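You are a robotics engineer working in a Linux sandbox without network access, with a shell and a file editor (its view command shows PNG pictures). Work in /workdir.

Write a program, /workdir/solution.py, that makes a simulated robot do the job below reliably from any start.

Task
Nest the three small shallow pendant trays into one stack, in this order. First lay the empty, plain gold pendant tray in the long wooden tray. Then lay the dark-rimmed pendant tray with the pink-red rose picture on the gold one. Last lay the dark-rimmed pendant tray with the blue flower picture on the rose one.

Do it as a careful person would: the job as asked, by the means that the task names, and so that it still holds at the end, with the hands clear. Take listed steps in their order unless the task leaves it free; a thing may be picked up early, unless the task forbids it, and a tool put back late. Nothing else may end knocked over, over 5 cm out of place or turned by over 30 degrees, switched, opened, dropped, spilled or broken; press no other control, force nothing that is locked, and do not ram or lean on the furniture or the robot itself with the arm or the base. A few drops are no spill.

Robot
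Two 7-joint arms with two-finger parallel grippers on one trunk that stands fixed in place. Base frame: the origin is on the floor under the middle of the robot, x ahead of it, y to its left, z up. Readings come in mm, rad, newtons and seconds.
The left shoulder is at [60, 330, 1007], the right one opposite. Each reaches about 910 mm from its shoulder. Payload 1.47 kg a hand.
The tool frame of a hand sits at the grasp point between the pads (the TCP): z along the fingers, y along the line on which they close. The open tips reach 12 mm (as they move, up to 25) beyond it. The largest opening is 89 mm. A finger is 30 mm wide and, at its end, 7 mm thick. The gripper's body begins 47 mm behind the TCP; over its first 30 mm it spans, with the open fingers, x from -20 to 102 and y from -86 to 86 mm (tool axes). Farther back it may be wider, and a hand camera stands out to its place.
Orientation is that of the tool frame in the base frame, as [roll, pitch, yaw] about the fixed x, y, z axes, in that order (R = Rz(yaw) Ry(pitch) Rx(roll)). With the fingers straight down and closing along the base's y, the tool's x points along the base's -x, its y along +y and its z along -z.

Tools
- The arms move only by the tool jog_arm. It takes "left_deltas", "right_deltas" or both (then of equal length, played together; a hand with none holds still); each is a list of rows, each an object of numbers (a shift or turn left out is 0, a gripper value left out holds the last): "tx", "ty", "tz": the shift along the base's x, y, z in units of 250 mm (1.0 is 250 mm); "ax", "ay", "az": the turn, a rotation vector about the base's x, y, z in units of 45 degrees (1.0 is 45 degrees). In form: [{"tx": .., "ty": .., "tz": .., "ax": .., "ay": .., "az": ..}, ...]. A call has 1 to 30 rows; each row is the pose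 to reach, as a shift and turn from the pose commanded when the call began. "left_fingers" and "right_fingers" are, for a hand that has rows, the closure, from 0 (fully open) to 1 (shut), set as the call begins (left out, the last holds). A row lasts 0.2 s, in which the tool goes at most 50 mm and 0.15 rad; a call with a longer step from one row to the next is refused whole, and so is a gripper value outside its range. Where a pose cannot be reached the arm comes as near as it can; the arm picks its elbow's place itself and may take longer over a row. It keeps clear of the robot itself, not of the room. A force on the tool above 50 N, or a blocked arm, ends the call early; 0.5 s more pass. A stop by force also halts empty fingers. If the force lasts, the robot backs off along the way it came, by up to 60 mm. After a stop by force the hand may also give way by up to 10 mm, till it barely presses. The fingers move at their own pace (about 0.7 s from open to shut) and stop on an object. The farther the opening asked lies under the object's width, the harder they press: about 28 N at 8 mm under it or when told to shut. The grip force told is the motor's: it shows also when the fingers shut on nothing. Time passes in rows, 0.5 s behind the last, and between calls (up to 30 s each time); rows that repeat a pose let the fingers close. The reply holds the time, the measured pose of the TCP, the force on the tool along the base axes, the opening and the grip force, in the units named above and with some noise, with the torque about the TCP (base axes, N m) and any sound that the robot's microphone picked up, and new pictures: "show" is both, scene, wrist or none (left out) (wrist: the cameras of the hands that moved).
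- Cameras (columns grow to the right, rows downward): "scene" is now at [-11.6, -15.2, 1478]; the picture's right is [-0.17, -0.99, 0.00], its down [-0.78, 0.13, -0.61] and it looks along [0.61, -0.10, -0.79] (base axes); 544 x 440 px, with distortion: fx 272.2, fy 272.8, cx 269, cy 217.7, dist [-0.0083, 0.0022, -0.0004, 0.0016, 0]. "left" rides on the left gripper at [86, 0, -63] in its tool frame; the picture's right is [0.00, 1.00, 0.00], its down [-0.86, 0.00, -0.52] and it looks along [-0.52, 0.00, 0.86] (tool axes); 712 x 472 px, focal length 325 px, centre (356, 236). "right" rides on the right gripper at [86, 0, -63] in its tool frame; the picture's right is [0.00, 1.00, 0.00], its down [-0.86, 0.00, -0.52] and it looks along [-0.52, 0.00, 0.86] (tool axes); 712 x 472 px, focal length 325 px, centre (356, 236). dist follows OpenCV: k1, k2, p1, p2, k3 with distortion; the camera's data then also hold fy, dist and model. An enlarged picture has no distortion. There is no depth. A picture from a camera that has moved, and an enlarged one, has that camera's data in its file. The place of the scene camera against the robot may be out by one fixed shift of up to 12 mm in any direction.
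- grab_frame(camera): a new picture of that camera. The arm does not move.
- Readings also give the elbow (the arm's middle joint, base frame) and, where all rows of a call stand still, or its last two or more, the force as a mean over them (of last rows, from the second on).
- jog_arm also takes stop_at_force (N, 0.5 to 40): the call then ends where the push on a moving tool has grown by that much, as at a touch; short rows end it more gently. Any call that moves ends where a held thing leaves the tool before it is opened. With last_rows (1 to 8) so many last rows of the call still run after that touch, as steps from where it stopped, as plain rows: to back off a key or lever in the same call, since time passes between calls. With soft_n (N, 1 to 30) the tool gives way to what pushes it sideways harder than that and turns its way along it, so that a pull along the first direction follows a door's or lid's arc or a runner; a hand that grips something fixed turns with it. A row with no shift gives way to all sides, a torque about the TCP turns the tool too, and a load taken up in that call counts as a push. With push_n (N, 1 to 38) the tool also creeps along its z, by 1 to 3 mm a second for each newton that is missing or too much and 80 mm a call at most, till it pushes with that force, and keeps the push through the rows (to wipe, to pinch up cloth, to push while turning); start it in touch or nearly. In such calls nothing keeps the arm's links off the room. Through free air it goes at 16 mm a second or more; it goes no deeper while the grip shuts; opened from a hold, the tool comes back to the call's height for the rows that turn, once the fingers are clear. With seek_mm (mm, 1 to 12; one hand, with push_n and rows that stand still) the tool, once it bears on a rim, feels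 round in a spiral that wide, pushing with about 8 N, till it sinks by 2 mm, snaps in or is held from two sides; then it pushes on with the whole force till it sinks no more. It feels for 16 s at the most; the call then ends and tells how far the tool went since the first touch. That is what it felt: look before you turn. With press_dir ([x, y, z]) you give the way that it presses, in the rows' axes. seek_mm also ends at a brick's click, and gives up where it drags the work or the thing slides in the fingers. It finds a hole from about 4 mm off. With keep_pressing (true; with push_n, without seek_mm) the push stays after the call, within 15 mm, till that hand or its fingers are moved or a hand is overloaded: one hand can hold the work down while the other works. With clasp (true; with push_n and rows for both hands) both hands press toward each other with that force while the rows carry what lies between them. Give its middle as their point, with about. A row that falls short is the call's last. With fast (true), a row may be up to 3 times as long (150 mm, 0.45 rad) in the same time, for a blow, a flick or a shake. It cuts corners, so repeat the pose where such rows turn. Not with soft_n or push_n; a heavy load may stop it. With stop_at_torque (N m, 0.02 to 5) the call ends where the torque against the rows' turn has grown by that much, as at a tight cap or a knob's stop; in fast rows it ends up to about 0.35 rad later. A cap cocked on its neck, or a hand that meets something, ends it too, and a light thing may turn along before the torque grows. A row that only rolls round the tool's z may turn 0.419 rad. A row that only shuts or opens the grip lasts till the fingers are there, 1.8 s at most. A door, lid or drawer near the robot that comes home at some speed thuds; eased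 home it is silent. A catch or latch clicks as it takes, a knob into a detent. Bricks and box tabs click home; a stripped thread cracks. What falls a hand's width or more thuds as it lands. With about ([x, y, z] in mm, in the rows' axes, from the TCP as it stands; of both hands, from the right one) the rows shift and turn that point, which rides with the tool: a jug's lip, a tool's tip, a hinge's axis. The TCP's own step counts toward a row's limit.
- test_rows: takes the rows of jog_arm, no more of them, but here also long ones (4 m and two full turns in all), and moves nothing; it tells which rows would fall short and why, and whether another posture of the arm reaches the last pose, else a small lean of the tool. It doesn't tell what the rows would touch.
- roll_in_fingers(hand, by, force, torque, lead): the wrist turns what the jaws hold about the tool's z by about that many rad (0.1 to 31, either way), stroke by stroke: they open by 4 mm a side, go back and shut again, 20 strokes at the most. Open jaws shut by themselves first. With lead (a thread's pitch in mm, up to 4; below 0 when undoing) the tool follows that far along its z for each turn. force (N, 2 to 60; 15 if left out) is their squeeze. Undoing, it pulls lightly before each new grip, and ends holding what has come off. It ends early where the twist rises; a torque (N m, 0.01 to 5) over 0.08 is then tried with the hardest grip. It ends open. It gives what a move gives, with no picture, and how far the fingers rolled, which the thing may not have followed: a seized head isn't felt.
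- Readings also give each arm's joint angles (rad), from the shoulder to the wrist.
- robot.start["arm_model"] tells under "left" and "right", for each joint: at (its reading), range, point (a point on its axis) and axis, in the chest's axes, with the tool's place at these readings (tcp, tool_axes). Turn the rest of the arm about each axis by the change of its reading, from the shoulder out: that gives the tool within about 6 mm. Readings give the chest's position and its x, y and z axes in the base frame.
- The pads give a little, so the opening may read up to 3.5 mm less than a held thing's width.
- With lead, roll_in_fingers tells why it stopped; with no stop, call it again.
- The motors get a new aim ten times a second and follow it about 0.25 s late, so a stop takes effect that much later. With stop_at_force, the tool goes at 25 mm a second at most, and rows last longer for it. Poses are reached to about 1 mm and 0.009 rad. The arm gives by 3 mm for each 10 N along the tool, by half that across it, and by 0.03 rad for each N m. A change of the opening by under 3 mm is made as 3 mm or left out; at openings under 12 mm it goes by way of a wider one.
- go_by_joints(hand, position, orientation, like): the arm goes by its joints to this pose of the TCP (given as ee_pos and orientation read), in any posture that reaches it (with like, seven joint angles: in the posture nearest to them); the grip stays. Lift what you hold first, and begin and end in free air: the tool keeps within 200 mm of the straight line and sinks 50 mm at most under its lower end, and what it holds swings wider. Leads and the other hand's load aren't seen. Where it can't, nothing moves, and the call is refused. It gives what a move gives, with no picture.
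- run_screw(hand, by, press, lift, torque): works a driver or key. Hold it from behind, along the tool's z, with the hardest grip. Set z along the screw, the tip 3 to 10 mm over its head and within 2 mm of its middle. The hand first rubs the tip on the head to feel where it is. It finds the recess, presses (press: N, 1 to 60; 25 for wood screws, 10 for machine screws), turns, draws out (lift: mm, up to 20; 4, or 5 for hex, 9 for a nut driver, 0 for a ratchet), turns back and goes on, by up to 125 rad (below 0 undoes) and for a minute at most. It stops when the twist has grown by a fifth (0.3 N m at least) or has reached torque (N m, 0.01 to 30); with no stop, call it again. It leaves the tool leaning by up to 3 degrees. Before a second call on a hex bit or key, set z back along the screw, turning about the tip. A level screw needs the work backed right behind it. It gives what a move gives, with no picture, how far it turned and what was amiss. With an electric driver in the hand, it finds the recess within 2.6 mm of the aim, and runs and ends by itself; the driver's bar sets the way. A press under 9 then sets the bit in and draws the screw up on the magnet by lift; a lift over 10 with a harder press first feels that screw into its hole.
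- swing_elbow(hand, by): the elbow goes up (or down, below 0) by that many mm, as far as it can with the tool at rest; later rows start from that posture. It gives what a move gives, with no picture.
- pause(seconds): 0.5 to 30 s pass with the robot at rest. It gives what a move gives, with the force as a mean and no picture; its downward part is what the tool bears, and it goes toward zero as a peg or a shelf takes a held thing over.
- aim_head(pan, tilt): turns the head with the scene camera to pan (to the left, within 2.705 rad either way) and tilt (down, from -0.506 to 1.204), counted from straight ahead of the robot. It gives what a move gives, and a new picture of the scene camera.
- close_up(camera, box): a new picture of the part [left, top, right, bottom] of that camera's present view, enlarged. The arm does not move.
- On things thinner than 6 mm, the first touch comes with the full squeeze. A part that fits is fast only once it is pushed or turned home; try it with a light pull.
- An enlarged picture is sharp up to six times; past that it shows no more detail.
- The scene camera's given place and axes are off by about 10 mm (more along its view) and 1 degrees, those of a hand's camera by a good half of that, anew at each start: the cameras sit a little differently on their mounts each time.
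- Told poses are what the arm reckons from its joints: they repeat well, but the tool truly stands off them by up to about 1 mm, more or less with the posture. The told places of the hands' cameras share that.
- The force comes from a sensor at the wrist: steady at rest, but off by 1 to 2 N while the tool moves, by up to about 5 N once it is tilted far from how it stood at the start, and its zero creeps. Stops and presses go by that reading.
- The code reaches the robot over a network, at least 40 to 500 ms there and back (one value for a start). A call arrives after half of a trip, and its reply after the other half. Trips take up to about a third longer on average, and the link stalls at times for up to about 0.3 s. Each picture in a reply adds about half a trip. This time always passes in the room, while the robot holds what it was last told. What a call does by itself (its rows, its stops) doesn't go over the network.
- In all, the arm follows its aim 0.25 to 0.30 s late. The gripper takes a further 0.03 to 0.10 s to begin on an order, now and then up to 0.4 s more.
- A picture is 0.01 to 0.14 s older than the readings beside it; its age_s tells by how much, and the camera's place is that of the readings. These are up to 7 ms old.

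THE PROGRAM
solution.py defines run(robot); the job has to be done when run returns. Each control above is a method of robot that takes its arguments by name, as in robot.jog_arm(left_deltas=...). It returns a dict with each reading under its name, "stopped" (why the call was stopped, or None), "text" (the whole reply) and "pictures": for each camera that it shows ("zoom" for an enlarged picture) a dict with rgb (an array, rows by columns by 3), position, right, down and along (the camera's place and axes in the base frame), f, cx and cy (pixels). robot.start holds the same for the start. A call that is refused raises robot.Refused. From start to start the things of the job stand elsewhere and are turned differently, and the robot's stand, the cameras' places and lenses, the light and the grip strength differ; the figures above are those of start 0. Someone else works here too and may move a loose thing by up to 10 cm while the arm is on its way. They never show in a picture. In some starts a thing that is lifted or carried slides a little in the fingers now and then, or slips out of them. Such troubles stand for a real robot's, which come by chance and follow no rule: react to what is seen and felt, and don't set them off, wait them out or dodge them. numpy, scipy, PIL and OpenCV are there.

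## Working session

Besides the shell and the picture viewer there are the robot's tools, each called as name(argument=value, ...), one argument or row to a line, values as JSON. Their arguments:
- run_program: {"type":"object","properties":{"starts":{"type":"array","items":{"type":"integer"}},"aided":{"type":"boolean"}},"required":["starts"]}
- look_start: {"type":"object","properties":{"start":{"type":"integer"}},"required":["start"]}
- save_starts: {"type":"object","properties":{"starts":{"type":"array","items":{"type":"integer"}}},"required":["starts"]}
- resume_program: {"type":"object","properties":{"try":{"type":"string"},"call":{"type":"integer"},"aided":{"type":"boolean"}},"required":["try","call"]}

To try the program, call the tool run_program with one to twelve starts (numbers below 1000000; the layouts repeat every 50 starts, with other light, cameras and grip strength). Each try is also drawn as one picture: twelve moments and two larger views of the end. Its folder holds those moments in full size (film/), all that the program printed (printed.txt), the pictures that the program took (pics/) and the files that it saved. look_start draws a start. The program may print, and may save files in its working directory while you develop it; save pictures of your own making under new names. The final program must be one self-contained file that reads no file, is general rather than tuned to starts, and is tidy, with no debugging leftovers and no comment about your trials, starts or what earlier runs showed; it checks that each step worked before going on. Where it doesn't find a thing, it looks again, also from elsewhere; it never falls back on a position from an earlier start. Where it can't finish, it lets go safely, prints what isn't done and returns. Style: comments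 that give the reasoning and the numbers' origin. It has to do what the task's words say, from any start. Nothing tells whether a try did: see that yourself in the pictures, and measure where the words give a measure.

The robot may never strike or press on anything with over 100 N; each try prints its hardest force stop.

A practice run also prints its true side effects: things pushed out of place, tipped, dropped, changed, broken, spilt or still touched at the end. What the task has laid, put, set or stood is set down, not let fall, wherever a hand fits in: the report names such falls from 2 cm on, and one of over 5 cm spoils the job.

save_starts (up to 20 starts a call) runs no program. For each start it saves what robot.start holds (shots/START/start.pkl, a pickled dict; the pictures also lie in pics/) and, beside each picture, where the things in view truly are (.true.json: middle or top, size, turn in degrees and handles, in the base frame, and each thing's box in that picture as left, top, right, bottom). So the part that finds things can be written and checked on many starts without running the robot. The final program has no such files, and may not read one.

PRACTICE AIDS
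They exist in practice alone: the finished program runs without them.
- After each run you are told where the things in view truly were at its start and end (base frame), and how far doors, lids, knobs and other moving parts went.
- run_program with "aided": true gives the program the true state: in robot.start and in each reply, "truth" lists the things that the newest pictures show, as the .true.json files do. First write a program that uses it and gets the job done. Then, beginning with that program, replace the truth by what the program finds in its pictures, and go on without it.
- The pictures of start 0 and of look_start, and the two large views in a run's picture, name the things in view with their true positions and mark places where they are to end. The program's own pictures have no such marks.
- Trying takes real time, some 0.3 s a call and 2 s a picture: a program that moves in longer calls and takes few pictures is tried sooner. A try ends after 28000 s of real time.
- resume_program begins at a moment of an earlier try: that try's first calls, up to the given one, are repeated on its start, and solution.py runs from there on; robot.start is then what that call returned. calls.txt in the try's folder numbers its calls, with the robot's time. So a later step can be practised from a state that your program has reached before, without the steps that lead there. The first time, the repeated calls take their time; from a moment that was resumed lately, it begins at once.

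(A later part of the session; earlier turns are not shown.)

```bash
cd /workdir && awk '/#349 /,/#396 /' runs/024_start14/debug.txt | sed 's/ q \[[^]]*\]//' | cut -c1-260; echo; awk '/#264 /,/#293 /' runs/024_start117/debug.txt | sed 's/ q \[[^]]*\]//' | cut -c1-260; cat lg.py
```

```text
      #349 l t484 3 [719.9 166.1 890.5] F [0.3, -0.1, 0.0] gap 88.8 
     measure (view, blue flower, Disc([720.9 167.  764. ] tilt 0.0 eye None)) -> Disc([719.4 170.2 771. ] tilt 15.3 eye 160.0) #351
   locate  -> (left, Disc([719.4 170.2 771. ] tilt 15.3 eye 160.0)) obst ([737.4 152.2]) TRUE empt [733.6 152. ] z767 t0 e262; tray [743.0, 64.0, 764.0] -89.0; rose [733.2 153. ] z770 t0 e93; blue [717.8 168.6] z777 t14 e160
>> measure_tray (left)
      #352 l t486 3 [693.1 103.5 959.7] F [-0.1, -0.2, -0.3] gap 88.8 
   measure_tray  -> None Tray([745.  67.] 92.0) TRUE empt [733.6 152. ] z767 t0 e262; tray [743.0, 64.0, 764.0] -89.0; rose [733.2 153. ] z770 t0 e93; blue [717.8 168.6] z777 t14 e160
     plan_grip (left, Disc([719.4 170.2 771. ] tilt 15.3 eye 160.0), False, 2) -> None 
>> nudge (left, Disc([719.4 170.2 771. ] tilt 15.3 eye 160.0))
      #354 l t491 20 [710.4 129.6 924.9] F [-0.2, 0.2, 0.1] gap 88.8 
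      #355 l t496 20 [728.2 154.4 890. ] F [-0.1, 0.1, -0.2] gap 88.8 
      #356 l t498 3 [750.5 147.8 801.8] F [0.1, -0.2, -0.4] gap 0.0 
      #357 l t502 11 [751.3 147.4 769.6] F [0.0, 0.7, 0.6] gap 0.0 
      #358 l t502 1 [750.4 148.3 769.7] F [-0.1, 0.0, 0.4] gap 0.0 
      #359 l t503 1 [751.2 148.5 770.7] F [0.0, 0.1, -0.3] gap 0.0 
      #360 l t504 1 [750.  147.3 769.5] F [0.2, 0.4, 0.1] gap 0.0 
      #361 l t505 1 [751.  148.5 770.7] F [-0.1, 0.3, -0.4] gap 0.0 
      #362 l t506 1 [750.9 148.4 769.5] F [-0.3, 0.2, -0.3] gap 0.0 
      #363 l t507 1 [751.4 147.4 770.7] F [-0.1, 0.1, -0.4] gap 0.0 
      #364 l t508 1 [751.3 148.8 770.1] F [-0.4, 0.2, -0.2] gap 0.0 
      #365 l t512 18 [721.6 167.7 770.1] F [0.2, -0.4, -0.1] gap 0.0 
>> locate (blue flower)
      #366 l t513 2 [721.6 168.  799.8] F [-0.2, 0.1, -1.0] gap 0.0 
      #367 l t514 3 [718.5 169.4 890. ] F [-0.2, 0.4, -0.4] gap 88.8 
     measure (view, blue flower, Disc([703.9 183.2 764. ] tilt 0.0 eye None)) -> Disc([703.9 181.3 771. ] tilt 12.1 eye 160.0) #369
   locate  -> (left, Disc([703.9 181.3 771. ] tilt 12.1 eye 160.0)) obst ([897.9  93.3], [719.9 161.3]) TRUE empt [725.4 155. ] z767 t0 e264; tray [738.0, 68.0, 764.0] -87.0; rose [718.3 158. ] z770 t0 e95; blue [702.7 179.4] z775 t12 e156
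>> measure_tray (left)
      #370 l t517 4 [671.4  49.5 959.8] F [-0.2, 0.3, -0.4] gap 88.8 
   measure_tray  -> None Tray([740.  69.] 93.0) TRUE empt [725.4 155. ] z767 t0 e264; tray [738.0, 68.0, 764.0] -87.0; rose [718.3 158. ] z770 t0 e95; blue [702.7 179.4] z775 t12 e156
     plan_grip (left, Disc([703.9 181.3 771. ] tilt 12.1 eye 160.0), False, 2) -> None 
>> nudge (left, Disc([703.9 181.3 771. ] tilt 12.1 eye 160.0))
      #372 l t520 5 [727.3 152.1 890.3] F [0.1, -0.1, -0.3] gap 88.8 
      #373 l t522 3 [728.8 152.2 800.9] F [0.0, 0.1, -0.3] gap 0.0 
      #374 l t526 11 [729.1 152.5 769.6] F [-0.4, 0.2, -0.1] gap 0.0 
      #375 l t527 1 [728.1 152.  769.7] F [-0.1, -0.2, -0.2] gap 0.0 
      #376 l t528 1 [729.4 152.1 770.6] F [-0.1, 0.1, -0.3] gap 0.0 
      #377 l t528 1 [729.4 152.2 770.6] F [0.1, 0.0, -0.4] gap 0.0 
      #378 l t529 1 [729.1 152.1 769.6] F [0.2, -0.2, -0.2] gap 0.0 
      #379 l t530 1 [729.1 152.3 770.6] F [0.0, 0.2, -0.3] gap 0.0 
      #380 l t531 1 [728.3 151.9 769.6] F [-0.2, 0.2, -0.4] gap 0.0 
      #381 l t532 1 [729.3 152.3 770.6] F [0.0, -0.1, -0.1] gap 0.0 
      #382 l t533 1 [729.6 152.4 770.3] F [-0.1, 0.1, 0.0] gap 0.0 
      #383 l t537 18 [705.  178.1 770. ] F [0.0, 0.3, -0.4] gap 0.0 stopped in row 18 (left hand): the force on the tool changed by as much as was a
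>> locate (blue flower)
      #384 l t538 2 [706.  177.4 800.3] F [0.3, 0.4, -0.3] gap 0.0 
      #385 l t540 2 [703.7 182.  890.7] F [0.2, 0.2, -0.2] gap 88.8 
     measure (view, blue flower, Disc([691.4 197.3 764. ] tilt 0.0 eye None)) -> Disc([691.3 195.3 769.8] tilt 8.5 eye 148.0) #387
   locate  -> (left, Disc([691.3 195.3 769.8] tilt 8.5 eye 148.0)) obst ([721.3 167.3], [705.3 175.3]) TRUE empt [716.3 168. ] z767 t0 e265; tray [730.0, 83.0, 764.0] -86.0; rose [704.3 173. ] z775 t11 e95; blue [690.3 193.8] z772 t8 e146
>> measure_tray (left)
      #388 l t541 4 [672.5  53.8 957.9] F [0.5, 0.3, -0.5] gap 88.8 
   measure_tray  -> None Tray([731.  83.] 94.8) TRUE empt [716.3 168. ] z767 t0 e265; tray [730.0, 83.0, 764.0] -86.0; rose [704.3 173. ] z775 t11 e95; blue [690.3 193.8] z772 t8 e146
     plan_grip (left, Disc([691.3 195.3 769.8] tilt 8.5 eye 148.0), False, 2) -> None 
>> nudge (left, Disc([691.3 195.3 769.8] tilt 8.5 eye 148.0))
      #390 l t544 6 [721.7 168.5 891.4] F [-0.1, 0.0, 0.1] gap 88.8 
      #391 l t545 3 [721.5 172.1 799.7] F [-0.2, 0.3, -0.7] gap 0.0 
      #392 l t548 10 [721.9 170.5 770.3] F [0.1, 0.1, -0.2] gap 0.0 
      #393 l t551 18 [707.  178.2 770.9] F [0.4, 0.5, 1.4] gap 0.0 stopped in row 11 (left hand): the force on the tool changed by as much as was a
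>> locate (blue flower)
      #394 l t552 2 [706.7 178.3 799.1] F [0.0, 0.2, -0.5] gap 0.0 
      #395 l t554 3 [690.8 195.1 889. ] F [0.1, 0.0, -0.4] gap 88.8 
     measure (view, blue flower, Disc([690.8 196.3 764. ] tilt 0.0 eye None)) -> Disc([691.7 194.3 769.7] tilt 8.2 eye 148.0) #397
   locate  -> (left, Disc([691.7 194.3 769.7] tilt 8.2 eye 148.0)) obst ([721.7 166.3], [703.7 174.3]) TRUE empt [717.3 167. ] z767 t0 e265; tray [729.0, 83.0, 764.0] -86.0; rose [702.2 173. ] z774 t11 e93; blue [690.3 192.8] z772 t8 e146
>> measure_tray (left)
      #398 l t556 4 [673.7  56.4 960.5] F [0.6, 0.1, -0.3] gap 88.8 
   measure_tray  -> None Tray([730.  83.] 94.8) TRUE empt [717.3 167. ] z767 t0 e265; tray [729.0, 83.0, 764.0] -86.0; rose [702.2 173. ] z774 t11 e93; blue [690.3 192.8] z772 t8 e146
     plan_grip (left, Disc([691.7 194.3 769.7] tilt 8.2 eye 148.0), False, 5) -> None 
>> nudge (left, Disc([691.7 194.3 769.7] tilt 8.2 eye 148.0))
      #400 l t559 4 [722.  167.2 891. ] F [0.0, 0.4, -0.5] gap 88.8 
      #401 l t561 3 [722.  169.5 800.3] F [0.0, 0.1, -0.4] gap 0.0 
      #402 l t564 11 [721.6 169.7 770.3] F [-0.2, 0.1, 0.0] gap 0.0 
      #403 l t567 18 [702.  179.6 770.8] F [-0.6, 0.6, 1.7] gap 0.0 stopped in row 14 (left hand): the force on the tool changed by as much as was a
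>> locate (blue flower)
      #404 l t568 2 [701.3 179.2 798.8] F [0.0, 0.3, -0.5] gap 0.0 
      #405 l t570 3 [691.7 194.8 889.3] F [-0.3, -0.1, -1.1] gap 88.8 
     measure (view, blue flower, Disc([691.2 195.3 764. ] tilt 0.0 eye None)) -> Disc([690.8 194.2 769.5] tilt 8.0 eye 148.0) #407
   locate  -> (left, Disc([690.8 194.2 769.5] tilt 8.0 eye 148.0)) obst ([722.8 166.2], [702.8 174.2]) TRUE empt [718.3 166. ] z767 t0 e265; tray [728.0, 84.0, 764.0] -85.0; rose [701.1 172. ] z773 t10 e91; blue [689.3 192.7] z772 t8 e145
>> measure_tray (left)
      #408 l t571 4 [673.6  54.9 961. ] F [-0.2, 0.4, -0.7] gap 88.8 
   measure_tray  -> None Tray([729.  84.] 95.0) TRUE empt [718.3 166. ] z767 t0 e265; tray [728.0, 84.0, 764.0] -85.0; rose [701.1 172. ] z773 t10 e91; blue [689.3 192.7] z772 t8 e145
     plan_grip (left, Disc([690.8 194.2 769.5] tilt 8.0 eye 148.0), False, inf) -> None 
>> nudge (left, Disc([690.8 194.2 769.5] tilt 8.0 eye 148.0))
      #410 l t574 4 [721.1 170.3 890. ] F [0.0, 0.1, 0.0] gap 88.8 
      #411 l t576 3 [721.8 171.1 800.7] F [0.2, 0.0, 0.0] gap 0.0 
      #412 l t580 11 [721.  170.4 769.4] F [0.1, 0.1, 0.4] gap 0.0 stopped in row 11 (left hand): the force on the tool changed by as much as was a
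!! nudge Mishap("stopped in row 11 (left hand): the force on the tool changed by as much as was asked; the commanded pose now lies on the row's line, as far along as the tool got")
>> locate (blue flower)
      #413 l t581 3 [720.3 171.1 800. ] F [-0.3, -0.3, -0.5] gap 0.0 
      #414 l t582 3 [691.2 193.5 890.2] F [-0.2, 0.1, -0.3] gap 88.8 
     measure (view, blue flower, Disc([690.3 195.2 764. ] tilt 0.0 eye None)) -> Disc([690.4 194.2 769.5] tilt 8.0 eye 148.0) #416
   locate  -> (left, Disc([690.4 194.2 769.5] tilt 8.0 eye 148.0)) obst ([724.4 166.2], [702.4 174.2]) TRUE empt [718.3 166. ] z767 t0 e265; tray [728.0, 84.0, 764.0] -85.0; rose [701.1 172. ] z773 t10 e91; blue [689.3 192.7] z772 t8 e145
>> measure_tray (left)
      #417 l t585 4 [674.6  58.1 960.5] F [0.2, 0.3, -0.1] gap 88.8 
   measure_tray  -> None Tray([729.  85.] 95.0) TRUE empt [718.3 166. ] z767 t0 e265; tray [728.0, 84.0, 764.0] -85.0; rose [701.1 172. ] z773 t10 e91; blue [689.3 192.7] z772 t8 e145
     plan_grip (left, Disc([690.4 194.2 769.5] tilt 8.0 eye 148.0), False, 2) -> None 
>> nudge (left, Disc([690.4 194.2 769.5] tilt 8.0 eye 148.0))
      #419 l t587 4 [724.2 175.6 890. ] F [-0.1, 0.2, -0.1] gap 88.8 
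      #420 l t589 3 [724.  175.5 801.1] F [-0.2, 0.2, -0.5] gap 0.0 
      #421 l t593 11 [723.2 174.6 769.4] F [0.1, -0.3, 0.4] gap 0.0 
      #422 l t594 1 [724.  174.8 769.6] F [-0.3, 0.5, 0.3] gap 0.0 
      #423 l t595 1 [724.1 175.6 770.7] F [0.0, -0.1, -0.3] gap 0.0 
      #424 l t596 1 [724.1 174.9 769.6] F [0.0, -0.1, -0.2] gap 0.0 
      #425 l t596 1 [724.3 175.1 770.9] F [0.2, 0.0, -0.2] gap 0.0 
      #426 l t597 1 [723.1 175.1 769.7] F [0.4, 0.1, 0.1] gap 0.0 
      #427 l t598 1 [724.2 175.3 770. ] F [0.0, -0.2, 0.3] gap 0.0 
      #428 l t602 18 [693.1 192.9 770.1] F [0.2, -0.1, 0.1] gap 0.0 
>> locate (blue flower)
      #429 l t603 2 [692.9 193.1 800.6] F [0.3, 0.4, -0.2] gap 0.0 
      #430 l t604 2 [690.4 193.5 888.7] F [0.1, -0.2, -1.1] gap 88.8 
     measure (view, blue flower, Disc([688.4 198.2 764. ] tilt 0.0 eye None)) -> Disc([688.2 196.5 769.4] tilt 7.4 eye 152.0) #432
   locate  -> (left, Disc([688.2 196.5 769.4] tilt 7.4 eye 152.0)) obst ([724.2 166.5], [700.2 176.5]) TRUE empt [718.3 166. ] z767 t0 e266; tray [728.0, 84.0, 764.0] -85.0; rose [698.8 174. ] z773 t8 e87; blue [687.4 194.9] z772 t7 e148
>> measure_tray (left)
      #433 l t606 4 [673.3  56.4 960.3] F [0.1, -0.1, -0.3] gap 88.8 
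   measure_tray  -> None Tray([729.  85.] 95.2) TRUE empt [718.3 166. ] z767 t0 e266; tray [728.0, 84.0, 764.0] -85.0; rose [698.8 174. ] z773 t8 e87; blue [687.4 194.9] z772 t7 e148
     plan_grip (left, Disc([688.2 196.5 769.4] tilt 7.4 eye 152.0), False, 2) -> None 
>> nudge (left, Disc([688.2 196.5 769.4] tilt 7.4 eye 152.0))
      #435 l t609 4 [719.3 170.8 891.5] F [0.0, -0.4, 0.4] gap 88.8 
      #436 l t610 3 [717.7 172.2 798.7] F [-0.1, 0.0, -0.5] gap 0.0 
      #437 l t613 10 [719.2 171.7 770.4] F [-0.2, 0.1, -0.2] gap 0.0 
      #438 l t617 18 [686.9 187.3 770.6] F [0.2, 0.2, -0.4] gap 0.0 
>> locate (blue flower)
      #439 l t618 2 [686.7 187.3 800.7] F [0.2, 0.6, -0.9] gap 0.0 
      #440 l t619 2 [687.7 196.6 888.8] F [0.0, 0.0, -1.0] gap 88.8 
     measure (view, blue flower, Disc([689.2 197.5 764. ] tilt 0.0 eye None)) -> Disc([688.2 196.4 769.4] tilt 7.6 eye 152.0) #442
   locate  -> (left, Disc([688.2 196.4 769.4] tilt 7.6 eye 152.0)) obst ([724.2 166.4], [702.2 178.4]) TRUE empt [718.3 166. ] z767 t0 e266; tray [728.0, 84.0, 764.0] -85.0; rose [697.7 175. ] z772 t8 e85; blue [687.4 194.8] z772 t8 e147
>> measure_tray (left)
      #443 l t622 4 [674.7  56.9 960.4] F [-0.2, 0.2, -0.2] gap 88.8 
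   measure_tray  -> None Tray([729.  85.] 95.2) TRUE empt [718.3 166. ] z767 t0 e266; tray [728.0, 84.0, 764.0] -85.0; rose [697.7 175. ] z772 t8 e85; blue [687.4 194.8] z772 t8 e147
     plan_grip (left, Disc([688.2 196.4 769.4] tilt 7.6 eye 152.0), False, 5) -> None 
>> nudge (left, Disc([688.2 196.4 769.4] tilt 7.6 eye 152.0))
      #445 l t625 6 [713.1 166.1 890. ] F [0.0, 0.2, -0.1] gap 88.8 
      #446 l t626 3 [713.4 167.1 799.8] F [-0.1, 0.3, -0.6] gap 0.0 
      #447 l t629 10 [712.7 167.5 770.5] F [0.1, -0.2, -0.5] gap 0.0 
      #448 l t630 1 [713.3 166.9 769.7] F [-0.1, 0.0, 0.2] gap 0.0 
      #449 l t631 1 [713.1 167.  770.7] F [0.3, -0.1, -0.2] gap 0.0 
      #450 l t632 1 [713.  167.1 770. ] F [0.2, 0.1, 0.0] gap 0.0 
      #451 l t635 18 [696.3 186.5 770. ] F [0.0, 0.0, -0.3] gap 0.0 stopped in row 15 (left hand): the force on the tool changed by as much as was a
>> locate (blue flower)
      #452 l t636 2 [696.6 185.9 800.2] F [-0.1, 0.1, -0.5] gap 0.0 
      #453 l t638 3 [687.4 196.3 889.4] F [-0.2, 0.2, -0.6] gap 88.8 
     measure (view, blue flower, Disc([680.2 203.4 764. ] tilt 0.0 eye None)) -> Disc([679.2 202.3 769.6] tilt 8.2 eye 152.0) #455
   locate  -> (left, Disc([679.2 202.3 769.6] tilt 8.2 eye 152.0)) obst ([715.2 172.3], [693.2 184.3]) TRUE empt [710.2 172. ] z767 t0 e267; tray [721.0, 91.0, 764.0] -84.0; rose [687.8 182. ] z772 t7 e87; blue [678.4 200.9] z772 t8 e148
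>> measure_tray (left)
      #456 l t640 4 [678.1  62.6 960.5] F [0.1, 0.1, 0.0] gap 88.8 
   measure_tray  -> None Tray([723.  92.] 96.5) TRUE empt [710.2 172. ] z767 t0 e267; tray [721.0, 91.0, 764.0] -84.0; rose [687.8 182. ] z772 t7 e87; blue [678.4 200.9] z772 t8 e148
     plan_grip (left, Disc([679.2 202.3 769.6] tilt 8.2 eye 152.0), False, 2) -> None 
>> nudge (left, Disc([679.2 202.3 769.6] tilt 8.2 eye 152.0))
      #458 l t642 3 [702.  171.1 890.4] F [0.4, -0.2, 0.0] gap 88.8 
      #459 l t644 3 [702.8 172.1 800.6] F [0.0, 0.0, -0.4] gap 0.0 
      #460 l t647 11 [703.8 172.2 770. ] F [0.5, 0.4, 0.0] gap 0.0 
      #461 l t651 18 [680.8 199.6 770.2] F [0.4, 0.1, -0.1] gap 0.0 
>> locate (blue flower)
      #462 l t652 2 [680.4 199.4 799.8] F [0.3, 0.4, -0.1] gap 0.0 
      #463 l t654 3 [679.  202.7 889.5] F [-0.2, 0.3, -1.0] gap 88.8 
     measure (view, blue flower, Disc([666.7 218.3 764. ] tilt 0.0 eye None)) -> Disc([666.1 216.7 770.2] tilt 9.8 eye 156.0) #465
   locate  -> (left, Disc([666.1 216.7 770.2] tilt 9.8 eye 156.0)) obst ([702.1 188.7]) TRUE empt [698.1 189. ] z767 t0 e269; tray [711.0, 106.0, 764.0] -82.0; rose [672. 200.] z771 t6 e90; blue [665.4 214.9] z773 t10 e149
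>> measure_tray (left)
      #466 l t656 4 [679.2  66.7 960.6] F [0.4, 0.1, -0.5] gap 88.8 
   measure_tray  -> None Tray([713. 108.] 98.0) TRUE empt [698.1 189. ] z767 t0 e269; tray [711.0, 106.0, 764.0] -82.0; rose [672. 200.] z771 t6 e90; blue [665.4 214.9] z773 t10 e149
     plan_grip (left, Disc([666.1 216.7 770.2] tilt 9.8 eye 156.0), False, 2) -> None 
>> nudge (left, Disc([666.1 216.7 770.2] tilt 9.8 eye 156.0))
      #468 l t658 4 [692.3 190.3 890. ] F [0.3, 0.5, -0.2] gap 88.8 
      #469 l t660 3 [693.6 189.5 799.2] F [0.4, 0.2, -0.5] gap 0.0 
      #470 l t662 10 [693.4 189.  770.9] F [0.0, -0.1, -0.1] gap 0.0 
      #471 l t663 1 [693.5 190.  769.5] F [0.0, 0.2, -0.3] gap 0.0 
      #472 l t664 1 [693.3 189.1 770.7] F [0.1, -0.1, -0.3] gap 0.0 
      #473 l t665 1 [693.2 188.8 770.6] F [0.4, 0.1, -0.2] gap 0.0 
      #474 l t666 1 [693.2 190.7 769.3] F [0.2, 0.0, -0.2] gap 0.0 
      #475 l t666 1 [692.8 188.7 771. ] F [0.2, 0.0, -0.4] gap 0.0 
      #476 l t667 1 [692.9 189.4 769.7] F [0.3, 0.2, -0.3] gap 0.0 
      #477 l t668 1 [693.2 189.5 769.9] F [0.1, 0.1, -0.3] gap 0.0 
      #478 l t671 18 [678.2 205.  771.2] F [0.2, -0.1, -0.1] gap 0.0 stopped in row 13 (left hand): the force on the tool changed by as much as was a
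>> locate (blue flower)
< truncated lines 172-802 >
...ue flower)
      #942 l t1332 2 [513.2 340.  800.8] F [0.4, 0.5, 0.0] gap 0.0 
      #943 l t1334 2 [509.2 340.7 889.8] F [0.1, 0.1, -0.4] gap 88.8 
     measure (view, blue flower, Disc([509.2 341.9 764. ] tilt 0.0 eye None)) -> Disc([509.4 341.3 770. ] tilt 9.4 eye 172.0) #945
   locate  -> (left, Disc([509.4 341.3 770. ] tilt 9.4 eye 172.0)) obst ([553.4 327.3]) TRUE empt [551.1 326.9] z767 t0 e283; tray [582.0, 248.0, 764.0] -66.0; rose [521.9 330.3] z771 t6 e137; blue [507.9 340.3] z773 t9 e170
>> measure_tray (left)
      #946 l t1336 4 [548.5 212.8 959.4] F [0.3, -0.2, -0.2] gap 88.8 
   measure_tray  -> None Tray([583. 250.] 114.0) TRUE empt [551.1 326.9] z767 t0 e283; tray [582.0, 248.0, 764.0] -66.0; rose [521.9 330.3] z771 t6 e137; blue [507.9 340.3] z773 t9 e170
      #948 l t1337 1 [548.2 213.4 959.2] F [0.3, 0.3, -0.5] gap 88.8 
      #949 l t1340 11 [450.3 659.6 996.1] F [0.3, 0.2, 0.5] gap 88.8 
      #950 l t1342 0 [450.2 660.  995.6] F [0.1, 0.3, -0.3] gap 88.8 
cpu 62.8

      #264 l t443 15 [637.1  62.1 890.6] F [0.2, 0.1, 0.1] gap 88.9 
     measure (view, blue flower, Disc([636.4  61.3 764. ] tilt 0.0 eye None)) -> Disc([635.9  60.8 764.6] tilt 13.6 eye 8.0) #266
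   locate  -> (left, Disc([635.9  60.8 764.6] tilt 13.6 eye 8.0)) obst ([619.9  38.8]) TRUE empt [620.6  41.8] z767 t0 e290; tray [626.0, 36.0, 764.0] -72.0; rose [621.1  41.2] z770 t0 e106; blue [635.1  62. ] z776 t14 e15
>> measure_tray (left)
      #267 l t447 3 [578.8  22.2 959.1] F [0.2, 0.1, 0.2] gap 88.9 
   measure_tray  -> None Tray([623.  37.] 108.5) TRUE empt [620.6  41.8] z767 t0 e290; tray [626.0, 36.0, 764.0] -72.0; rose [621.1  41.2] z770 t0 e106; blue [635.1  62. ] z776 t14 e15
     plan_grip (left, Disc([635.9  60.8 764.6] tilt 13.6 eye 8.0), False, 2) -> None 
>> nudge (left, Disc([635.9  60.8 764.6] tilt 13.6 eye 8.0))
      #269 l t450 4 [617.4  27.  890.5] F [0.1, -0.1, 0.2] gap 88.9 
      #270 l t451 3 [617.4  26.7 799.5] F [0.5, 0.1, 0.1] gap 0.0 
      #271 l t454 10 [617.5  26.5 770.6] F [0.3, 0.2, 0.2] gap 0.0 
      #272 l t455 1 [617.8  27.9 769.8] F [0.3, 0.3, 0.1] gap 0.0 
      #273 l t457 1 [617.4  26.7 769.7] F [0.3, 0.2, 0.0] gap 0.0 
      #274 l t458 1 [617.2  27.2 771.1] F [0.4, 0.3, 0.0] gap 0.0 
      #275 l t459 1 [618.2  26.9 770. ] F [0.2, 0.1, 0.1] gap 0.0 
      #276 l t463 18 [635.   57.9 770.5] F [0.1, 0.3, -0.1] gap 0.0 
>> locate (blue flower)
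      #277 l t465 2 [634.6  58.2 800.1] F [0.2, 0.3, -0.2] gap 0.0 
      #278 l t466 2 [635.2  61.1 889.6] F [0.5, 0.5, -0.4] gap 88.9 
     measure (view, blue flower, Disc([636.9  67.8 764. ] tilt 0.0 eye None)) -> Disc([637.5  66.8 762.3] tilt 5.1 eye 20.0) #280
   locate  -> (left, Disc([637.5  66.8 762.3] tilt 5.1 eye 20.0)) obst ([831.5 -47.2], [619.5  38.8]) TRUE empt [620.6  41.8] z767 t0 e290; tray [626.0, 36.0, 764.0] -72.0; rose [621.1  41.2] z770 t0 e106; blue [637.1  69. ] z771 t5 e15
>> measure_tray (left)
      #281 l t469 3 [574.4  44.4 958.9] F [0.5, 0.5, 0.0] gap 88.9 
   measure_tray  -> None Tray([622.  40.] 108.5) TRUE empt [620.6  41.8] z767 t0 e290; tray [626.0, 36.0, 764.0] -72.0; rose [621.1  41.2] z770 t0 e106; blue [637.1  69. ] z771 t5 e15
     plan_grip (left, Disc([637.5  66.8 762.3] tilt 5.1 eye 20.0), False, 2) -> None 
>> nudge (left, Disc([637.5  66.8 762.3] tilt 5.1 eye 20.0))
      #283 l t472 2 [629.2  27.9 892.6] F [0.1, 0.0, 0.1] gap 88.9 
      #284 l t473 3 [629.3  28.9 798.6] F [0.2, 0.1, 0.2] gap 0.0 
      #285 l t477 10 [629.3  28.7 770.7] F [0.2, 0.2, 0.1] gap 0.0 
      #286 l t478 1 [629.9  29.4 769.2] F [0.3, 0.1, 0.1] gap 0.0 
      #287 l t479 1 [629.3  29.5 770.5] F [0.4, 0.1, 0.1] gap 0.0 
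      #288 l t480 1 [629.4  28.9 770.7] F [0.2, 0.2, 0.1] gap 0.0 
      #289 l t482 1 [629.1  29.4 770.1] F [0.5, -0.1, 0.2] gap 0.0 
      #290 l t486 18 [636.9  63.5 770.1] F [0.3, 0.2, 0.0] gap 0.0 
>> locate (blue flower)
      #291 l t487 2 [635.7  63.6 799.6] F [0.1, 0.1, 0.0] gap 0.0 
      #292 l t489 3 [637.7  66.7 890.4] F [0.2, 0.2, -0.1] gap 88.9 
     measure (view, blue flower, Disc([637.   67.8 764. ] tilt 0.0 eye None)) -> Disc([637.7  67.  762.4] tilt 5.1 eye 20.0) #294
   locate  -> (left, Disc([637.7  67.  762.4] tilt 5.1 eye 20.0)) obst ([831.7 -47. ], [619.7  39. ]) TRUE empt [620.6  41.8] z767 t0 e290; tray [626.0, 36.0, 764.0] -72.0; rose [621.1  41.2] z770 t0 e106; blue [637.1  69. ] z771 t5 e15
>> measure_tray (left)
      #295 l t492 3 [573.2  45.9 959.1] F [0.4, 0.0, -0.1] gap 88.9 
   measure_tray  -> None Tray([623.  39.] 108.2) TRUE empt [620.6  41.8] z767 t0 e290; tray [626.0, 36.0, 764.0] -72.0; rose [621.1  41.2] z770 t0 e106; blue [637.1  69. ] z771 t5 e15
     plan_grip (left, Disc([637.7  67.  762.4] tilt 5.1 eye 20.0), False, 5) -> None 
>> nudge (left, Disc([637.7  67.  762.4] tilt 5.1 eye 20.0))
      #297 l t495 2 [629.5  29.8 891.6] F [0.8, 0.2, 0.9] gap 88.9 
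      #298 l t496 3 [626.9  29.6 799.4] F [0.3, 0.0, 0.4] gap 0.0 
      #299 l t499 10 [628.7  29.4 769.4] F [0.3, 0.0, 0.3] gap 0.0 
      #300 l t500 1 [628.5  29.6 770.2] F [0.4, 0.4, -0.2] gap 0.0 
      #301 l t505 18 [637.   64.7 769.8] F [0.2, -0.1, 0.0] gap 0.0 
>> locate (blue flower)
      #302 l t506 3 [636.7  64.5 800.5] F [0.0, 0.2, 0.0] gap 0.0 
      #303 l t508 2 [637.2  66.9 888.4] F [0.2, 0.1, -0.9] gap 88.9 
     measure (view, blue flower, Disc([637.2  68.  764. ] tilt 0.0 eye None)) -> Disc([637.8  66.8 762.2] tilt 5.1 eye 20.0) #305
   locate  -> (left, Disc([637.8  66.8 762.2] tilt 5.1 eye 20.0)) obst ([831.8 -45.2], [619.8  38.8]) TRUE empt [620.6  41.8] z767 t0 e290; tray [626.0, 36.0, 764.0] -72.0; rose [621.1  41.2] z770 t0 e106; blue [637.1  69. ] z771 t6 e15
>> measure_tray (left)
      #306 l t511 3 [573.7  46.3 959.7] F [0.6, 0.6, -0.4] gap 88.9 
   measure_tray  -> None Tray([623.  39.] 108.2) TRUE empt [620.6  41.8] z767 t0 e290; tray [626.0, 36.0, 764.0] -72.0; rose [621.1  41.2] z770 t0 e106; blue [637.1  69. ] z771 t6 e15
     plan_grip (left, Disc([637.8  66.8 762.2] tilt 5.1 eye 20.0), False, inf) -> None 
>> nudge (left, Disc([637.8  66.8 762.2] tilt 5.1 eye 20.0))
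      #308 l t513 3 [629.5  29.  892.6] F [0.3, -0.1, 0.6] gap 88.9 
      #309 l t515 3 [627.7  28.9 799.4] F [0.1, 0.1, 0.3] gap 0.0 
      #310 l t518 10 [628.3  30.4 771.4] F [0.3, 0.0, 0.0] gap 0.0 
      #311 l t520 1 [628.4  29.5 769.5] F [0.3, 0.2, -0.1] gap 0.0 
      #312 l t520 1 [628.2  29.3 770.7] F [0.2, 0.1, 0.0] gap 0.0 
      #313 l t522 1 [627.9  29.  769.2] F [0.2, 0.2, 0.0] gap 0.0 
      #314 l t523 1 [628.   30.  770.9] F [0.1, 0.4, 0.2] gap 0.0 
      #315 l t524 1 [629.4  30.1 770.3] F [0.4, 0.1, 0.3] gap 0.0 
      #316 l t528 18 [636.9  63.4 769.8] F [0.1, 0.1, 0.1] gap 0.0 
>> locate (blue flower)
      #317 l t530 3 [635.9  63.4 799.9] F [0.1, 0.1, -0.2] gap 0.0 
      #318 l t532 3 [638.5  66.6 890. ] F [0.2, -0.1, -0.6] gap 88.9 
     measure (view, blue flower, Disc([637.3  67.8 764. ] tilt 0.0 eye None)) -> Disc([637.7  67.  762.5] tilt 5.1 eye 20.0) #320
   locate  -> (left, Disc([637.7  67.  762.5] tilt 5.1 eye 20.0)) obst ([831.7 -47. ], [619.7  39. ]) TRUE empt [620.6  41.8] z767 t0 e290; tray [626.0, 36.0, 764.0] -72.0; rose [621.1  41.2] z770 t0 e106; blue [637.1  69. ] z771 t6 e15
>> measure_tray (left)
      #321 l t534 3 [572.9  45.2 960.7] F [0.2, -0.1, 0.1] gap 88.9 
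   measure_tray  -> None Tray([622.  40.] 108.5) TRUE empt [620.6  41.8] z767 t0 e290; tray [626.0, 36.0, 764.0] -72.0; rose [621.1  41.2] z770 t0 e106; blue [637.1  69. ] z771 t6 e15
     plan_grip (left, Disc([637.7  67.  762.5] tilt 5.1 eye 20.0), False, 2) -> None 
>> nudge (left, Disc([637.7  67.  762.5] tilt 5.1 eye 20.0))
      #323 l t537 3 [629.7  29.5 888.8] F [0.0, 0.0, -0.3] gap 88.9 
      #324 l t539 2 [628.5  29.5 800.5] F [0.2, 0.1, 0.1] gap 0.0 
      #325 l t542 11 [629.5  29.5 770.3] F [0.2, 0.0, -0.1] gap 0.0 
      #326 l t547 18 [637.   63.7 770.2] F [0.0, 0.0, 0.0] gap 0.0 
>> locate (blue flower)
      #327 l t548 2 [636.4  63.7 800.3] F [-0.1, 0.3, -0.4] gap 0.0 
      #328 l t550 2 [637.8  67.  888.8] F [0.0, 0.1, -0.1] gap 88.9 
     measure (view, blue flower, Disc([637.2  68.  764. ] tilt 0.0 eye None)) -> Disc([637.8  66.9 762.4] tilt 5.1 eye 20.0) #330
   locate  -> (left, Disc([637.8  66.9 762.4] tilt 5.1 eye 20.0)) obst ([831.8 -47.1], [619.8  38.9]) TRUE empt [620.6  41.8] z767 t0 e290; tray [626.0, 36.0, 764.0] -72.0; rose [621.1  41.2] z770 t0 e106; blue [637.1  69. ] z771 t6 e15
>> measure_tray (left)
      #331 l t553 3 [572.5  46.4 959.9] F [0.0, 0.1, 0.2] gap 88.9 
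   measure_tray  -> None Tray([622.  40.] 108.5) TRUE empt [620.6  41.8] z767 t0 e290; tray [626.0, 36.0, 764.0] -72.0; rose [621.1  41.2] z770 t0 e106; blue [637.1  69. ] z771 t6 e15
     plan_grip (left, Disc([637.8  66.9 762.4] tilt 5.1 eye 20.0), False, 5) -> None 
>> nudge (left, Disc([637.8  66.9 762.4] tilt 5.1 eye 20.0))
      #333 l t556 3 [629.   30.3 891.6] F [0.0, 0.0, -0.2] gap 88.9 
      #334 l t558 3 [628.8  28.5 801. ] F [0.2, -0.6, 0.6] gap 0.0 
      #335 l t561 11 [628.3  30.5 769. ] F [0.1, 0.1, 0.0] gap 0.0 
      #336 l t562 1 [628.7  29.3 770.1] F [-0.1, -0.1, -0.4] gap 0.0 
      #337 l t567 18 [636.7  63.8 770.4] F [-0.1, -0.1, 0.0] gap 0.0 
>> locate (blue flower)
      #338 l t569 2 [637.3  63.8 799.6] F [0.2, 0.0, 0.1] gap 0.0 
      #339 l t570 3 [637.8  67.1 889. ] F [0.1, 0.2, -0.7] gap 88.5 
     measure (view, blue flower, Disc([637.3  67.9 764. ] tilt 0.0 eye None)) -> Disc([637.7  67.  762.4] tilt 5.1 eye 20.0) #341
   locate  -> (left, Disc([637.7  67.  762.4] tilt 5.1 eye 20.0)) obst ([831.7 -47. ], [619.7  39. ]) TRUE empt [620.6  41.8] z767 t0 e290; tray [626.0, 36.0, 764.0] -72.0; rose [621.1  41.2] z770 t0 e106; blue [637.1  69. ] z771 t5 e15
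>> measure_tray (left)
      #342 l t573 3 [572.9  46.4 961. ] F [-0.1, 0.0, 0.0] gap 88.9 
   measure_tray  -> None Tray([622.  40.] 108.5) TRUE empt [620.6  41.8] z767 t0 e290; tray [626.0, 36.0, 764.0] -72.0; rose [621.1  41.2] z770 t0 e106; blue [637.1  69. ] z771 t5 e15
     plan_grip (left, Disc([637.7  67.  762.4] tilt 5.1 eye 20.0), False, inf) -> None 
>> nudge (left, Disc([637.7  67.  762.4] tilt 5.1 eye 20.0))
      #344 l t576 3 [627.7  29.7 890.8] F [-0.1, -0.1, -0.2] gap 88.9 
      #345 l t578 3 [627.5  29.1 799.5] F [-0.1, 0.0, -0.1] gap 0.0 
      #346 l t581 10 [629.   29.6 770.2] F [0.0, 0.0, 0.1] gap 0.0 
      #347 l t586 18 [636.7  64.6 769.2] F [0.1, -0.1, -0.1] gap 0.0 
>> locate (blue flower)
      #348 l t588 3 [636.3  64.9 800.3] F [0.3, 0.0, -0.3] gap 0.0 
      #349 l t589 2 [637.9  66.3 889.5] F [0.5, -0.4, -0.8] gap 88.9 
     measure (view, blue flower, Disc([637.2  68.  764. ] tilt 0.0 eye None)) -> Disc([637.6  66.8 762.5] tilt 5.1 eye 20.0) #351
   locate  -> (left, Disc([637.6  66.8 762.5] tilt 5.1 eye 20.0)) obst ([831.6 -47.2], [619.6  38.8]) TRUE empt [620.6  41.8] z767 t0 e290; tray [626.0, 36.0, 764.0] -72.0; rose [621.1  41.2] z770 t0 e106; blue [637.1  69. ] z771 t5 e15
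>> measure_tray (left)
      #352 l t592 3 [572.4  46.2 961.3] F [0.1, -0.1, 0.1] gap 88.9 
   measure_tray  -> None Tray([622.  40.] 108.5) TRUE empt [620.6  41.8] z767 t0 e290; tray [626.0, 36.0, 764.0] -72.0; rose [621.1  41.2] z770 t0 e106; blue [637.1  69. ] z771 t5 e15
     plan_grip (left, Disc([637.6  66.8 762.5] tilt 5.1 eye 20.0), False, 2) -> None 
>> nudge (left, Disc([637.6  66.8 762.5] tilt 5.1 eye 20.0))
      #354 l t596 3 [628.7  29.8 890.6] F [0.3, 0.0, 0.1] gap 88.9 
      #355 l t597 3 [627.8  29.6 798.8] F [0.1, 0.0, -0.6] gap 0.0 
      #356 l t600 10 [628.6  29.1 770.4] F [0.3, -0.2, -0.1] gap 0.0 
      #357 l t605 18 [636.9  64.3 770.7] F [0.1, -0.1, -0.2] gap 0.0 
>> locate (blue flower)
      #358 l t606 2 [636.9  64.2 799.8] F [0.3, -0.1, -0.1] gap 0.0 
      #359 l t607 3 [637.   66.7 889.6] F [0.2, -0.1, -0.4] gap 88.9 
     measure (view, blue flower, Disc([637.1  67.8 764. ] tilt 0.0 eye None)) -> Disc([637.7  66.9 762.4] tilt 5.1 eye 20.0) #361
   locate  -> (left, Disc([637.7  66.9 762.4] tilt 5.1 eye 20.0)) obst ([831.7 -47.1], [619.7  38.9]) TRUE empt [620.6  41.8] z767 t0 e290; tray [626.0, 36.0, 764.0] -72.0; rose [621.1  41.2] z770 t0 e106; blue [637.1  69. ] z771 t5 e15
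>> measure_tray (left)
      #362 l t611 3 [573.8  46.4 959.5] F [0.3, -0.3, 0.1] gap 88.9 
   measure_tray  -> None Tray([622.  40.] 108.5) TRUE empt [620.6  41.8] z767 t0 e290; tray [626.0, 36.0, 764.0] -72.0; rose [621.1  41.2] z770 t0 e106; blue [637.1  69. ] z771 t5 e15
     plan_grip (left, Disc([637.7  66.9 762.4] tilt 5.1 eye 20.0), False, 5) -> None 
>> nudge (left, Disc([637.7  66.9 762.4] tilt 5.1 eye 20.0))
      #364 l t614 2 [627.7  30.4 891.3] F [0.5, -0.1, -0.1] gap 88.9 
      #365 l t617 3 [627.5  28.6 798.7] F [0.0, 0.0, -0.1] gap 0.0 
      #366 l t620 10 [628.8  29.4 770.4] F [0.2, -0.2, 0.0] gap 0.0 
      #367 l t624 18 [636.7  64.  770.5] F [0.2, -0.2, -0.1] gap 0.0 
>> locate (blue flower)
      #368 l t626 2 [636.6  64.1 800.1] F [0.2, 0.1, -0.1] gap 0.0 
      #369 l t627 2 [636.9  67.6 890. ] F [0.2, -0.1, 0.4] gap 88.9 
     measure (view, blue flower, Disc([637.2  67.9 764. ] tilt 0.0 eye None)) -> Disc([637.9  67.  762.4] tilt 5.1 eye 20.0) #371
   locate  -> (left, Disc([637.9  67.  762.4] tilt 5.1 eye 20.0)) obst ([831.9 -47. ], [619.9  39. ]) TRUE empt [620.6  41.8] z767 t0 e290; tray [626.0, 36.0, 764.0] -72.0; rose [621.1  41.2] z770 t0 e106; blue [637.1  69. ] z771 t5 e15
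>> measure_tray (left)
      #372 l t630 3 [572.2  45.4 959.1] F [0.1, 0.1, -0.3] gap 88.9 
   measure_tray  -> None Tray([622.  40.] 108.5) TRUE empt [620.6  41.8] z767 t0 e290; tray [626.0, 36.0, 764.0] -72.0; rose [621.1  41.2] z770 t0 e106; blue [637.1  69. ] z771 t5 e15
      #374 l t632 1 [573.1  45.2 959.8] F [0.0, -0.1, 0.4] gap 88.9 
      #375 l t637 15 [450.6 659.4 995.3] F [0.3, 0.1, 0.2] gap 88.9 
      #376 l t639 0 [449.6 660.5 995. ] F [0.2, 0.1, 0.2] gap 88.9 
cpu 23.1
import pickle, cv2, numpy as np, importlib.util, sys
spec=importlib.util.spec_from_file_location('s','/workdir/dev/sol.py'); s=importlib.util.module_from_spec(spec); spec.loader.exec_module(s)
def load(run):
    out={}
    for n,call,cam,pics,truth in pickle.load(open('/workdir/runs/%s/log.pkl'%run,'rb')):
        for name,p in pics.items():
            out[n]=dict(p,call=call,cam=cam,truth=truth,png=p['rgb'])
    return out
def pic(L,n):
    p=dict(L[n]); p['rgb']=cv2.imdecode(p['png'],1); return p
def sheet(ims,path,cols=3,w=480):
    ims=[cv2.resize(i,(w,int(w*472/712))) for i in ims]
    while len(ims)%cols: ims.append(np.zeros_like(ims[0]))
    cv2.imwrite(path,np.vstack([np.hstack(ims[i:i+cols]) for i in range(0,len(ims),cols)])[...,::-1])
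if __name__=='__main__':
    ims=[]
    for a in sys.argv[1:]:
        run,ns=a.split(':'); L=load(run)
        for n in ns.split(','):
            im=pic(L,int(n))['rgb'].copy(); cv2.putText(im,n,(8,30),0,1,(0,255,0),2); ims.append(im)
    sheet(ims,'/tmp/s.png')
```

```bash
cd /workdir && python b2.py 024_start62 024_start108 024_start3 024_start7 024_start110 024_start111 | grep -v "laid=True" | sed 's/ T[0-9].*,-\?[0-9]*,-\?[0-9]* / /; s/low[0-9]*,-\?[0-9]*/low/g' | cut -c1-110
```

```text
===== 024_start62
 surve
 calib#22 l e 526,-91 t0 z763 e326 pick_0 td0.0 DROP
#38 l e 710,184 t1 z763 e67 slide >734,200 td-0.2
#52 l e 734,198 t0 z763 e67 pick_0 td0.5 lay low !gold is not in fingers
#67 l e 689,173 t0 z777 e81 pick_0 low td-0.3
#84 l e 646,164 t0 z767 e84 pick_0 td0.2 lay low td-0.1
#110 l r 561,410 t0 z763 e137 pick_0 td0.2 DROP
#126 l r 565,272 t27 z780 e132 pick_0 low td-0.1
#151 l r 539,270 t0 z763 e144 pick_0 td0.3 DROP
#167 l r 634,151 t0 z770 e138 pick_1 lay low td-0.2
 calib#212 r b 520,-429 t0 z763 e307 pick_0 td0.1 !blue flower is not in finger
#227 r b 520,-428 t0 z763 e304 pick_0 td0.0 low td-0.3
#249 l b 506,-200 t0 z763 e333 pick_0 td0.1 DROP
#265 l b 613,166 t11 z775 e30 nudge !"stopped in row 11 left hand
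#274 l b 613,166 t11 z775 e30 nudge
#290 l b 611,167 t0 z767 e30 slide >631,211 td-0.1
#304 l b 631,209 t0 z767 e31 pick_0 td0.1 DROP
#320 l b 643,172 t13 z776 e52 pick_0 low td0.0
#338 l b 647,218 t0 z767 e60 pick_0 td0.1 lay low td-0.3
===== 024_start108
 surve
 calib#22 r e 650,-341 t0 z763 e41 pick_0 td0.0 DROP
#38 r e 650,19 t1 z777 e72 pick_0 low td-0.2
#58 r e 648,-27 t0 z767 e60 pick_0 td-0.1 lay low td0.1
 calib#100 l r 564,309 t0 z763 e199 pick_0 td0.3 DROP
#116 l r 498,5 t0 z767 e141 slide >518,-19 td0.3
#131 l r 517,-19 t0 z767 e141 pick_0 td0.0 DROP
#147 l r 532,15 t24 z784 e140 pick_0 low td-0.1
#164 l r 532,-6 t0 z767 e141 pick_0 td0.1 lay low td-0.3
#198 r b 574,-230 t0 z763 e194 pick_0 td0.1 DROP
#214 r b 643,38 t24 z780 e270 pick_0 low td0.2
#235 l b 625,60 t0 z763 e274 pick_0 td0.3 DROP
#252 l b 612,-26 t0 z773 e263 pick_2 lay low td0.0
===== 024_start3
 surve
 calib#22 r e 740,-306 t0 z763 e278 pick_0 td0.4 DROP
#39 r e 725,-186 t16 z783 e243 nudge
#49 r e 725,-180 t3 z767 e234 slide >697,-160 td-1.4
#64 r e 695,-160 t0 z767 e235 pick_0 !gold is not where it was see
#76 r e 673,-102 t1 z767 e235 pick_0 td0.1 lay low td-0.3
 calib#119 l r 720,112 t0 z763 e183 pick_0 td0.1 low td0.1
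#141 r r 608,100 t0 z763 e179 pick_0 td0.2 DROP
#158 r r 622,-169 t21 z778 e185 pick_0 low td0.1
#176 r r 607,-170 t0 z763 e187 pick_0 td0.0 DROP
#192 r r 677,-54 t8 z772 e196 nudge
#202 r r 674,-43 t0 z767 e193 slide >670,-15 td-0.2
#217 r r 670,-12 t0 z767 e193 pick_0 td0.0 lay low td-0.4
#248 r b 535,-424 t0 z763 e18 pick_0 td0.1 DROP
#265 r b 687,-96 t15 z778 e54 pick_0 low td0.0
#283 r b 687,-137 t0 z767 e50 pick_0 td0.3 DROP
#299 r b 663,-86 t14 z777 e58 nudge
#311 r b 657,-92 t0 z767 e60 slide >685,-148 td0.1
#325 r b 670,-117 t0 z767 e62 slide >686,-149 td0.2
#339 r b 678,-135 t0 z767 e61 pick_0 td-0.1 lay low td-0.2
===== 024_start7
 surve
 calib#22 r e 627,-389 t1 z763 e308 pick_0 td-0.3 low td-0.3
 calib#57 l e 555,-154 t1 z763 e333 pick_0 td0.0 DROP
#73 l e 659,17 t12 z778 e342 nudge
#83 l e 659,18 t2 z767 e345 slide >671,54 td-3.1
#97 l e 666,37 t0 z767 e344 pick_0 td2.4 !fingers did not come down be
#110 l e 666,37 t0 z767 e344 slide >666,53 td-2.0
#125 l e 667,50 t0 z767 e345 pick_0 td0.4 lay low td0.4
#151 l r 682,402 t0 z763 e65 pick_0 td0.4 DROP
#167 l r 636,109 t7 z771 e29 nudge
#182 l r 638,101 t0 z767 e27 slide >658,77 td-0.8
#197 l r 656,79 t0 z767 e27 pick_0 td0.3 DROP
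#214 l r 613,152 t6 z771 e46 nudge
#227 l r 610,155 t0 z767 e46 slide >598,183 td-0.6
#241 l r 600,180 t0 z767 e46 pick_0 td0.3 lay low td-0.2
#274 r b 676,-318 t0 z763 e93 pick_0 td-0.3 low td-0.5
#297 l b 555,-153 t0 z763 e112 pick_0 td0.4 DROP
#314 l b 661,129 t12 z776 e123 nudge
#325 l b 665,127 t0 z767 e120 slide >669,79 td-0.7
#340 l b 667,91 t0 z767 e120 pick_0 td0.4 DROP
#356 l b 625,50 t24 z781 e106 pick_0 low td-0.3
#376 l b 650,46 t0 z767 e104 turn td-1.2
#390 l b 650,45 t0 z767 e29 pick_0 td0.2 lay low td-0.1
===== 024_start110
 surve
 calib#22 l e 504,-108 t2 z763 e19 pick_0 td0.1 DROP
#38 l e 557,201 t2 z777 e17 pick_0 low td-0.5
#56 l e 512,197 t1 z763 e9 pick_0 td0.3 lay low td-0.1
#75 l e 630,158 t0 z767 e83 !gold is not where it was see
#94 l r 608,391 t0 z763 e348 pick_0 td-0.1 DROP
#111 l r 634,117 t0 z770 e265 pick_1 DROP
#126 l r 614,122 t7 z771 e213 nudge
#137 l r 612,129 t0 z767 e211 slide >616,165 td-0.6
#151 l r 615,166 t0 z767 e211 pick_0 td-0.2 lay low td-0.5
 calib#196 r b 708,-240 t0 z763 e199 pick_0 td0.4 low td0.0
#217 l b 585,-125 t0 z763 e212 pick_0 td0.0 DROP
#233 l b 606,124 t11 z774 e237 nudge
#243 l b 607,124 t0 z767 e237 slide >619,168 td0.2
#257 l b 618,168 t0 z767 e237 pick_0 td-0.1 DROP
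#273 l b 610,116 t13 z776 e259 nudge
#283 l b 606,122 t0 z767 e262 slide >630,170 td-0.9
#297 l b 629,169 t0 z767 e262 pick_0 td-0.1 lay low td-0.3
===== 024_start111
 surve
 calib#22 l e 514,12 t1 z763 e335 pick_0 td0.2 DROP
#38 l e 656,117 t1 z763 e341 slide >664,93 td-1.1
#53 l e 665,90 t1 z763 e341 pick_0 td0.4 lay low td0.2
#80 l r 686,325 t0 z763 e308 pick_0 td0.4 DROP
#97 l r 541,191 t7 z773 e326 pick_0 low td0.2
#122 l r 538,258 t0 z763 e335 pick_0 td0.4 DROP
#138 l r 539,150 t10 z774 e330 nudge
#148 l r 531,136 t0 z767 e332 slide >503,148 td0.3
#162 l r 501,148 t0 z767 e331 pick_0 td-0.1 lay low td-0.2
 calib#207 r b 566,-206 t0 z763 e198 pick_0 td0.2 DROP
#226 l b 518,123 t19 z782 e241 nudge
#236 l b 515,126 t0 z767 e233 slide >503,146 td0.6
#250 l b 504,148 t0 z767 e233 pick_0 td0.2 DROP
#266 l b 516,147 t0 z767 e245 pick_0 td0.3 lay low td-0.3
```

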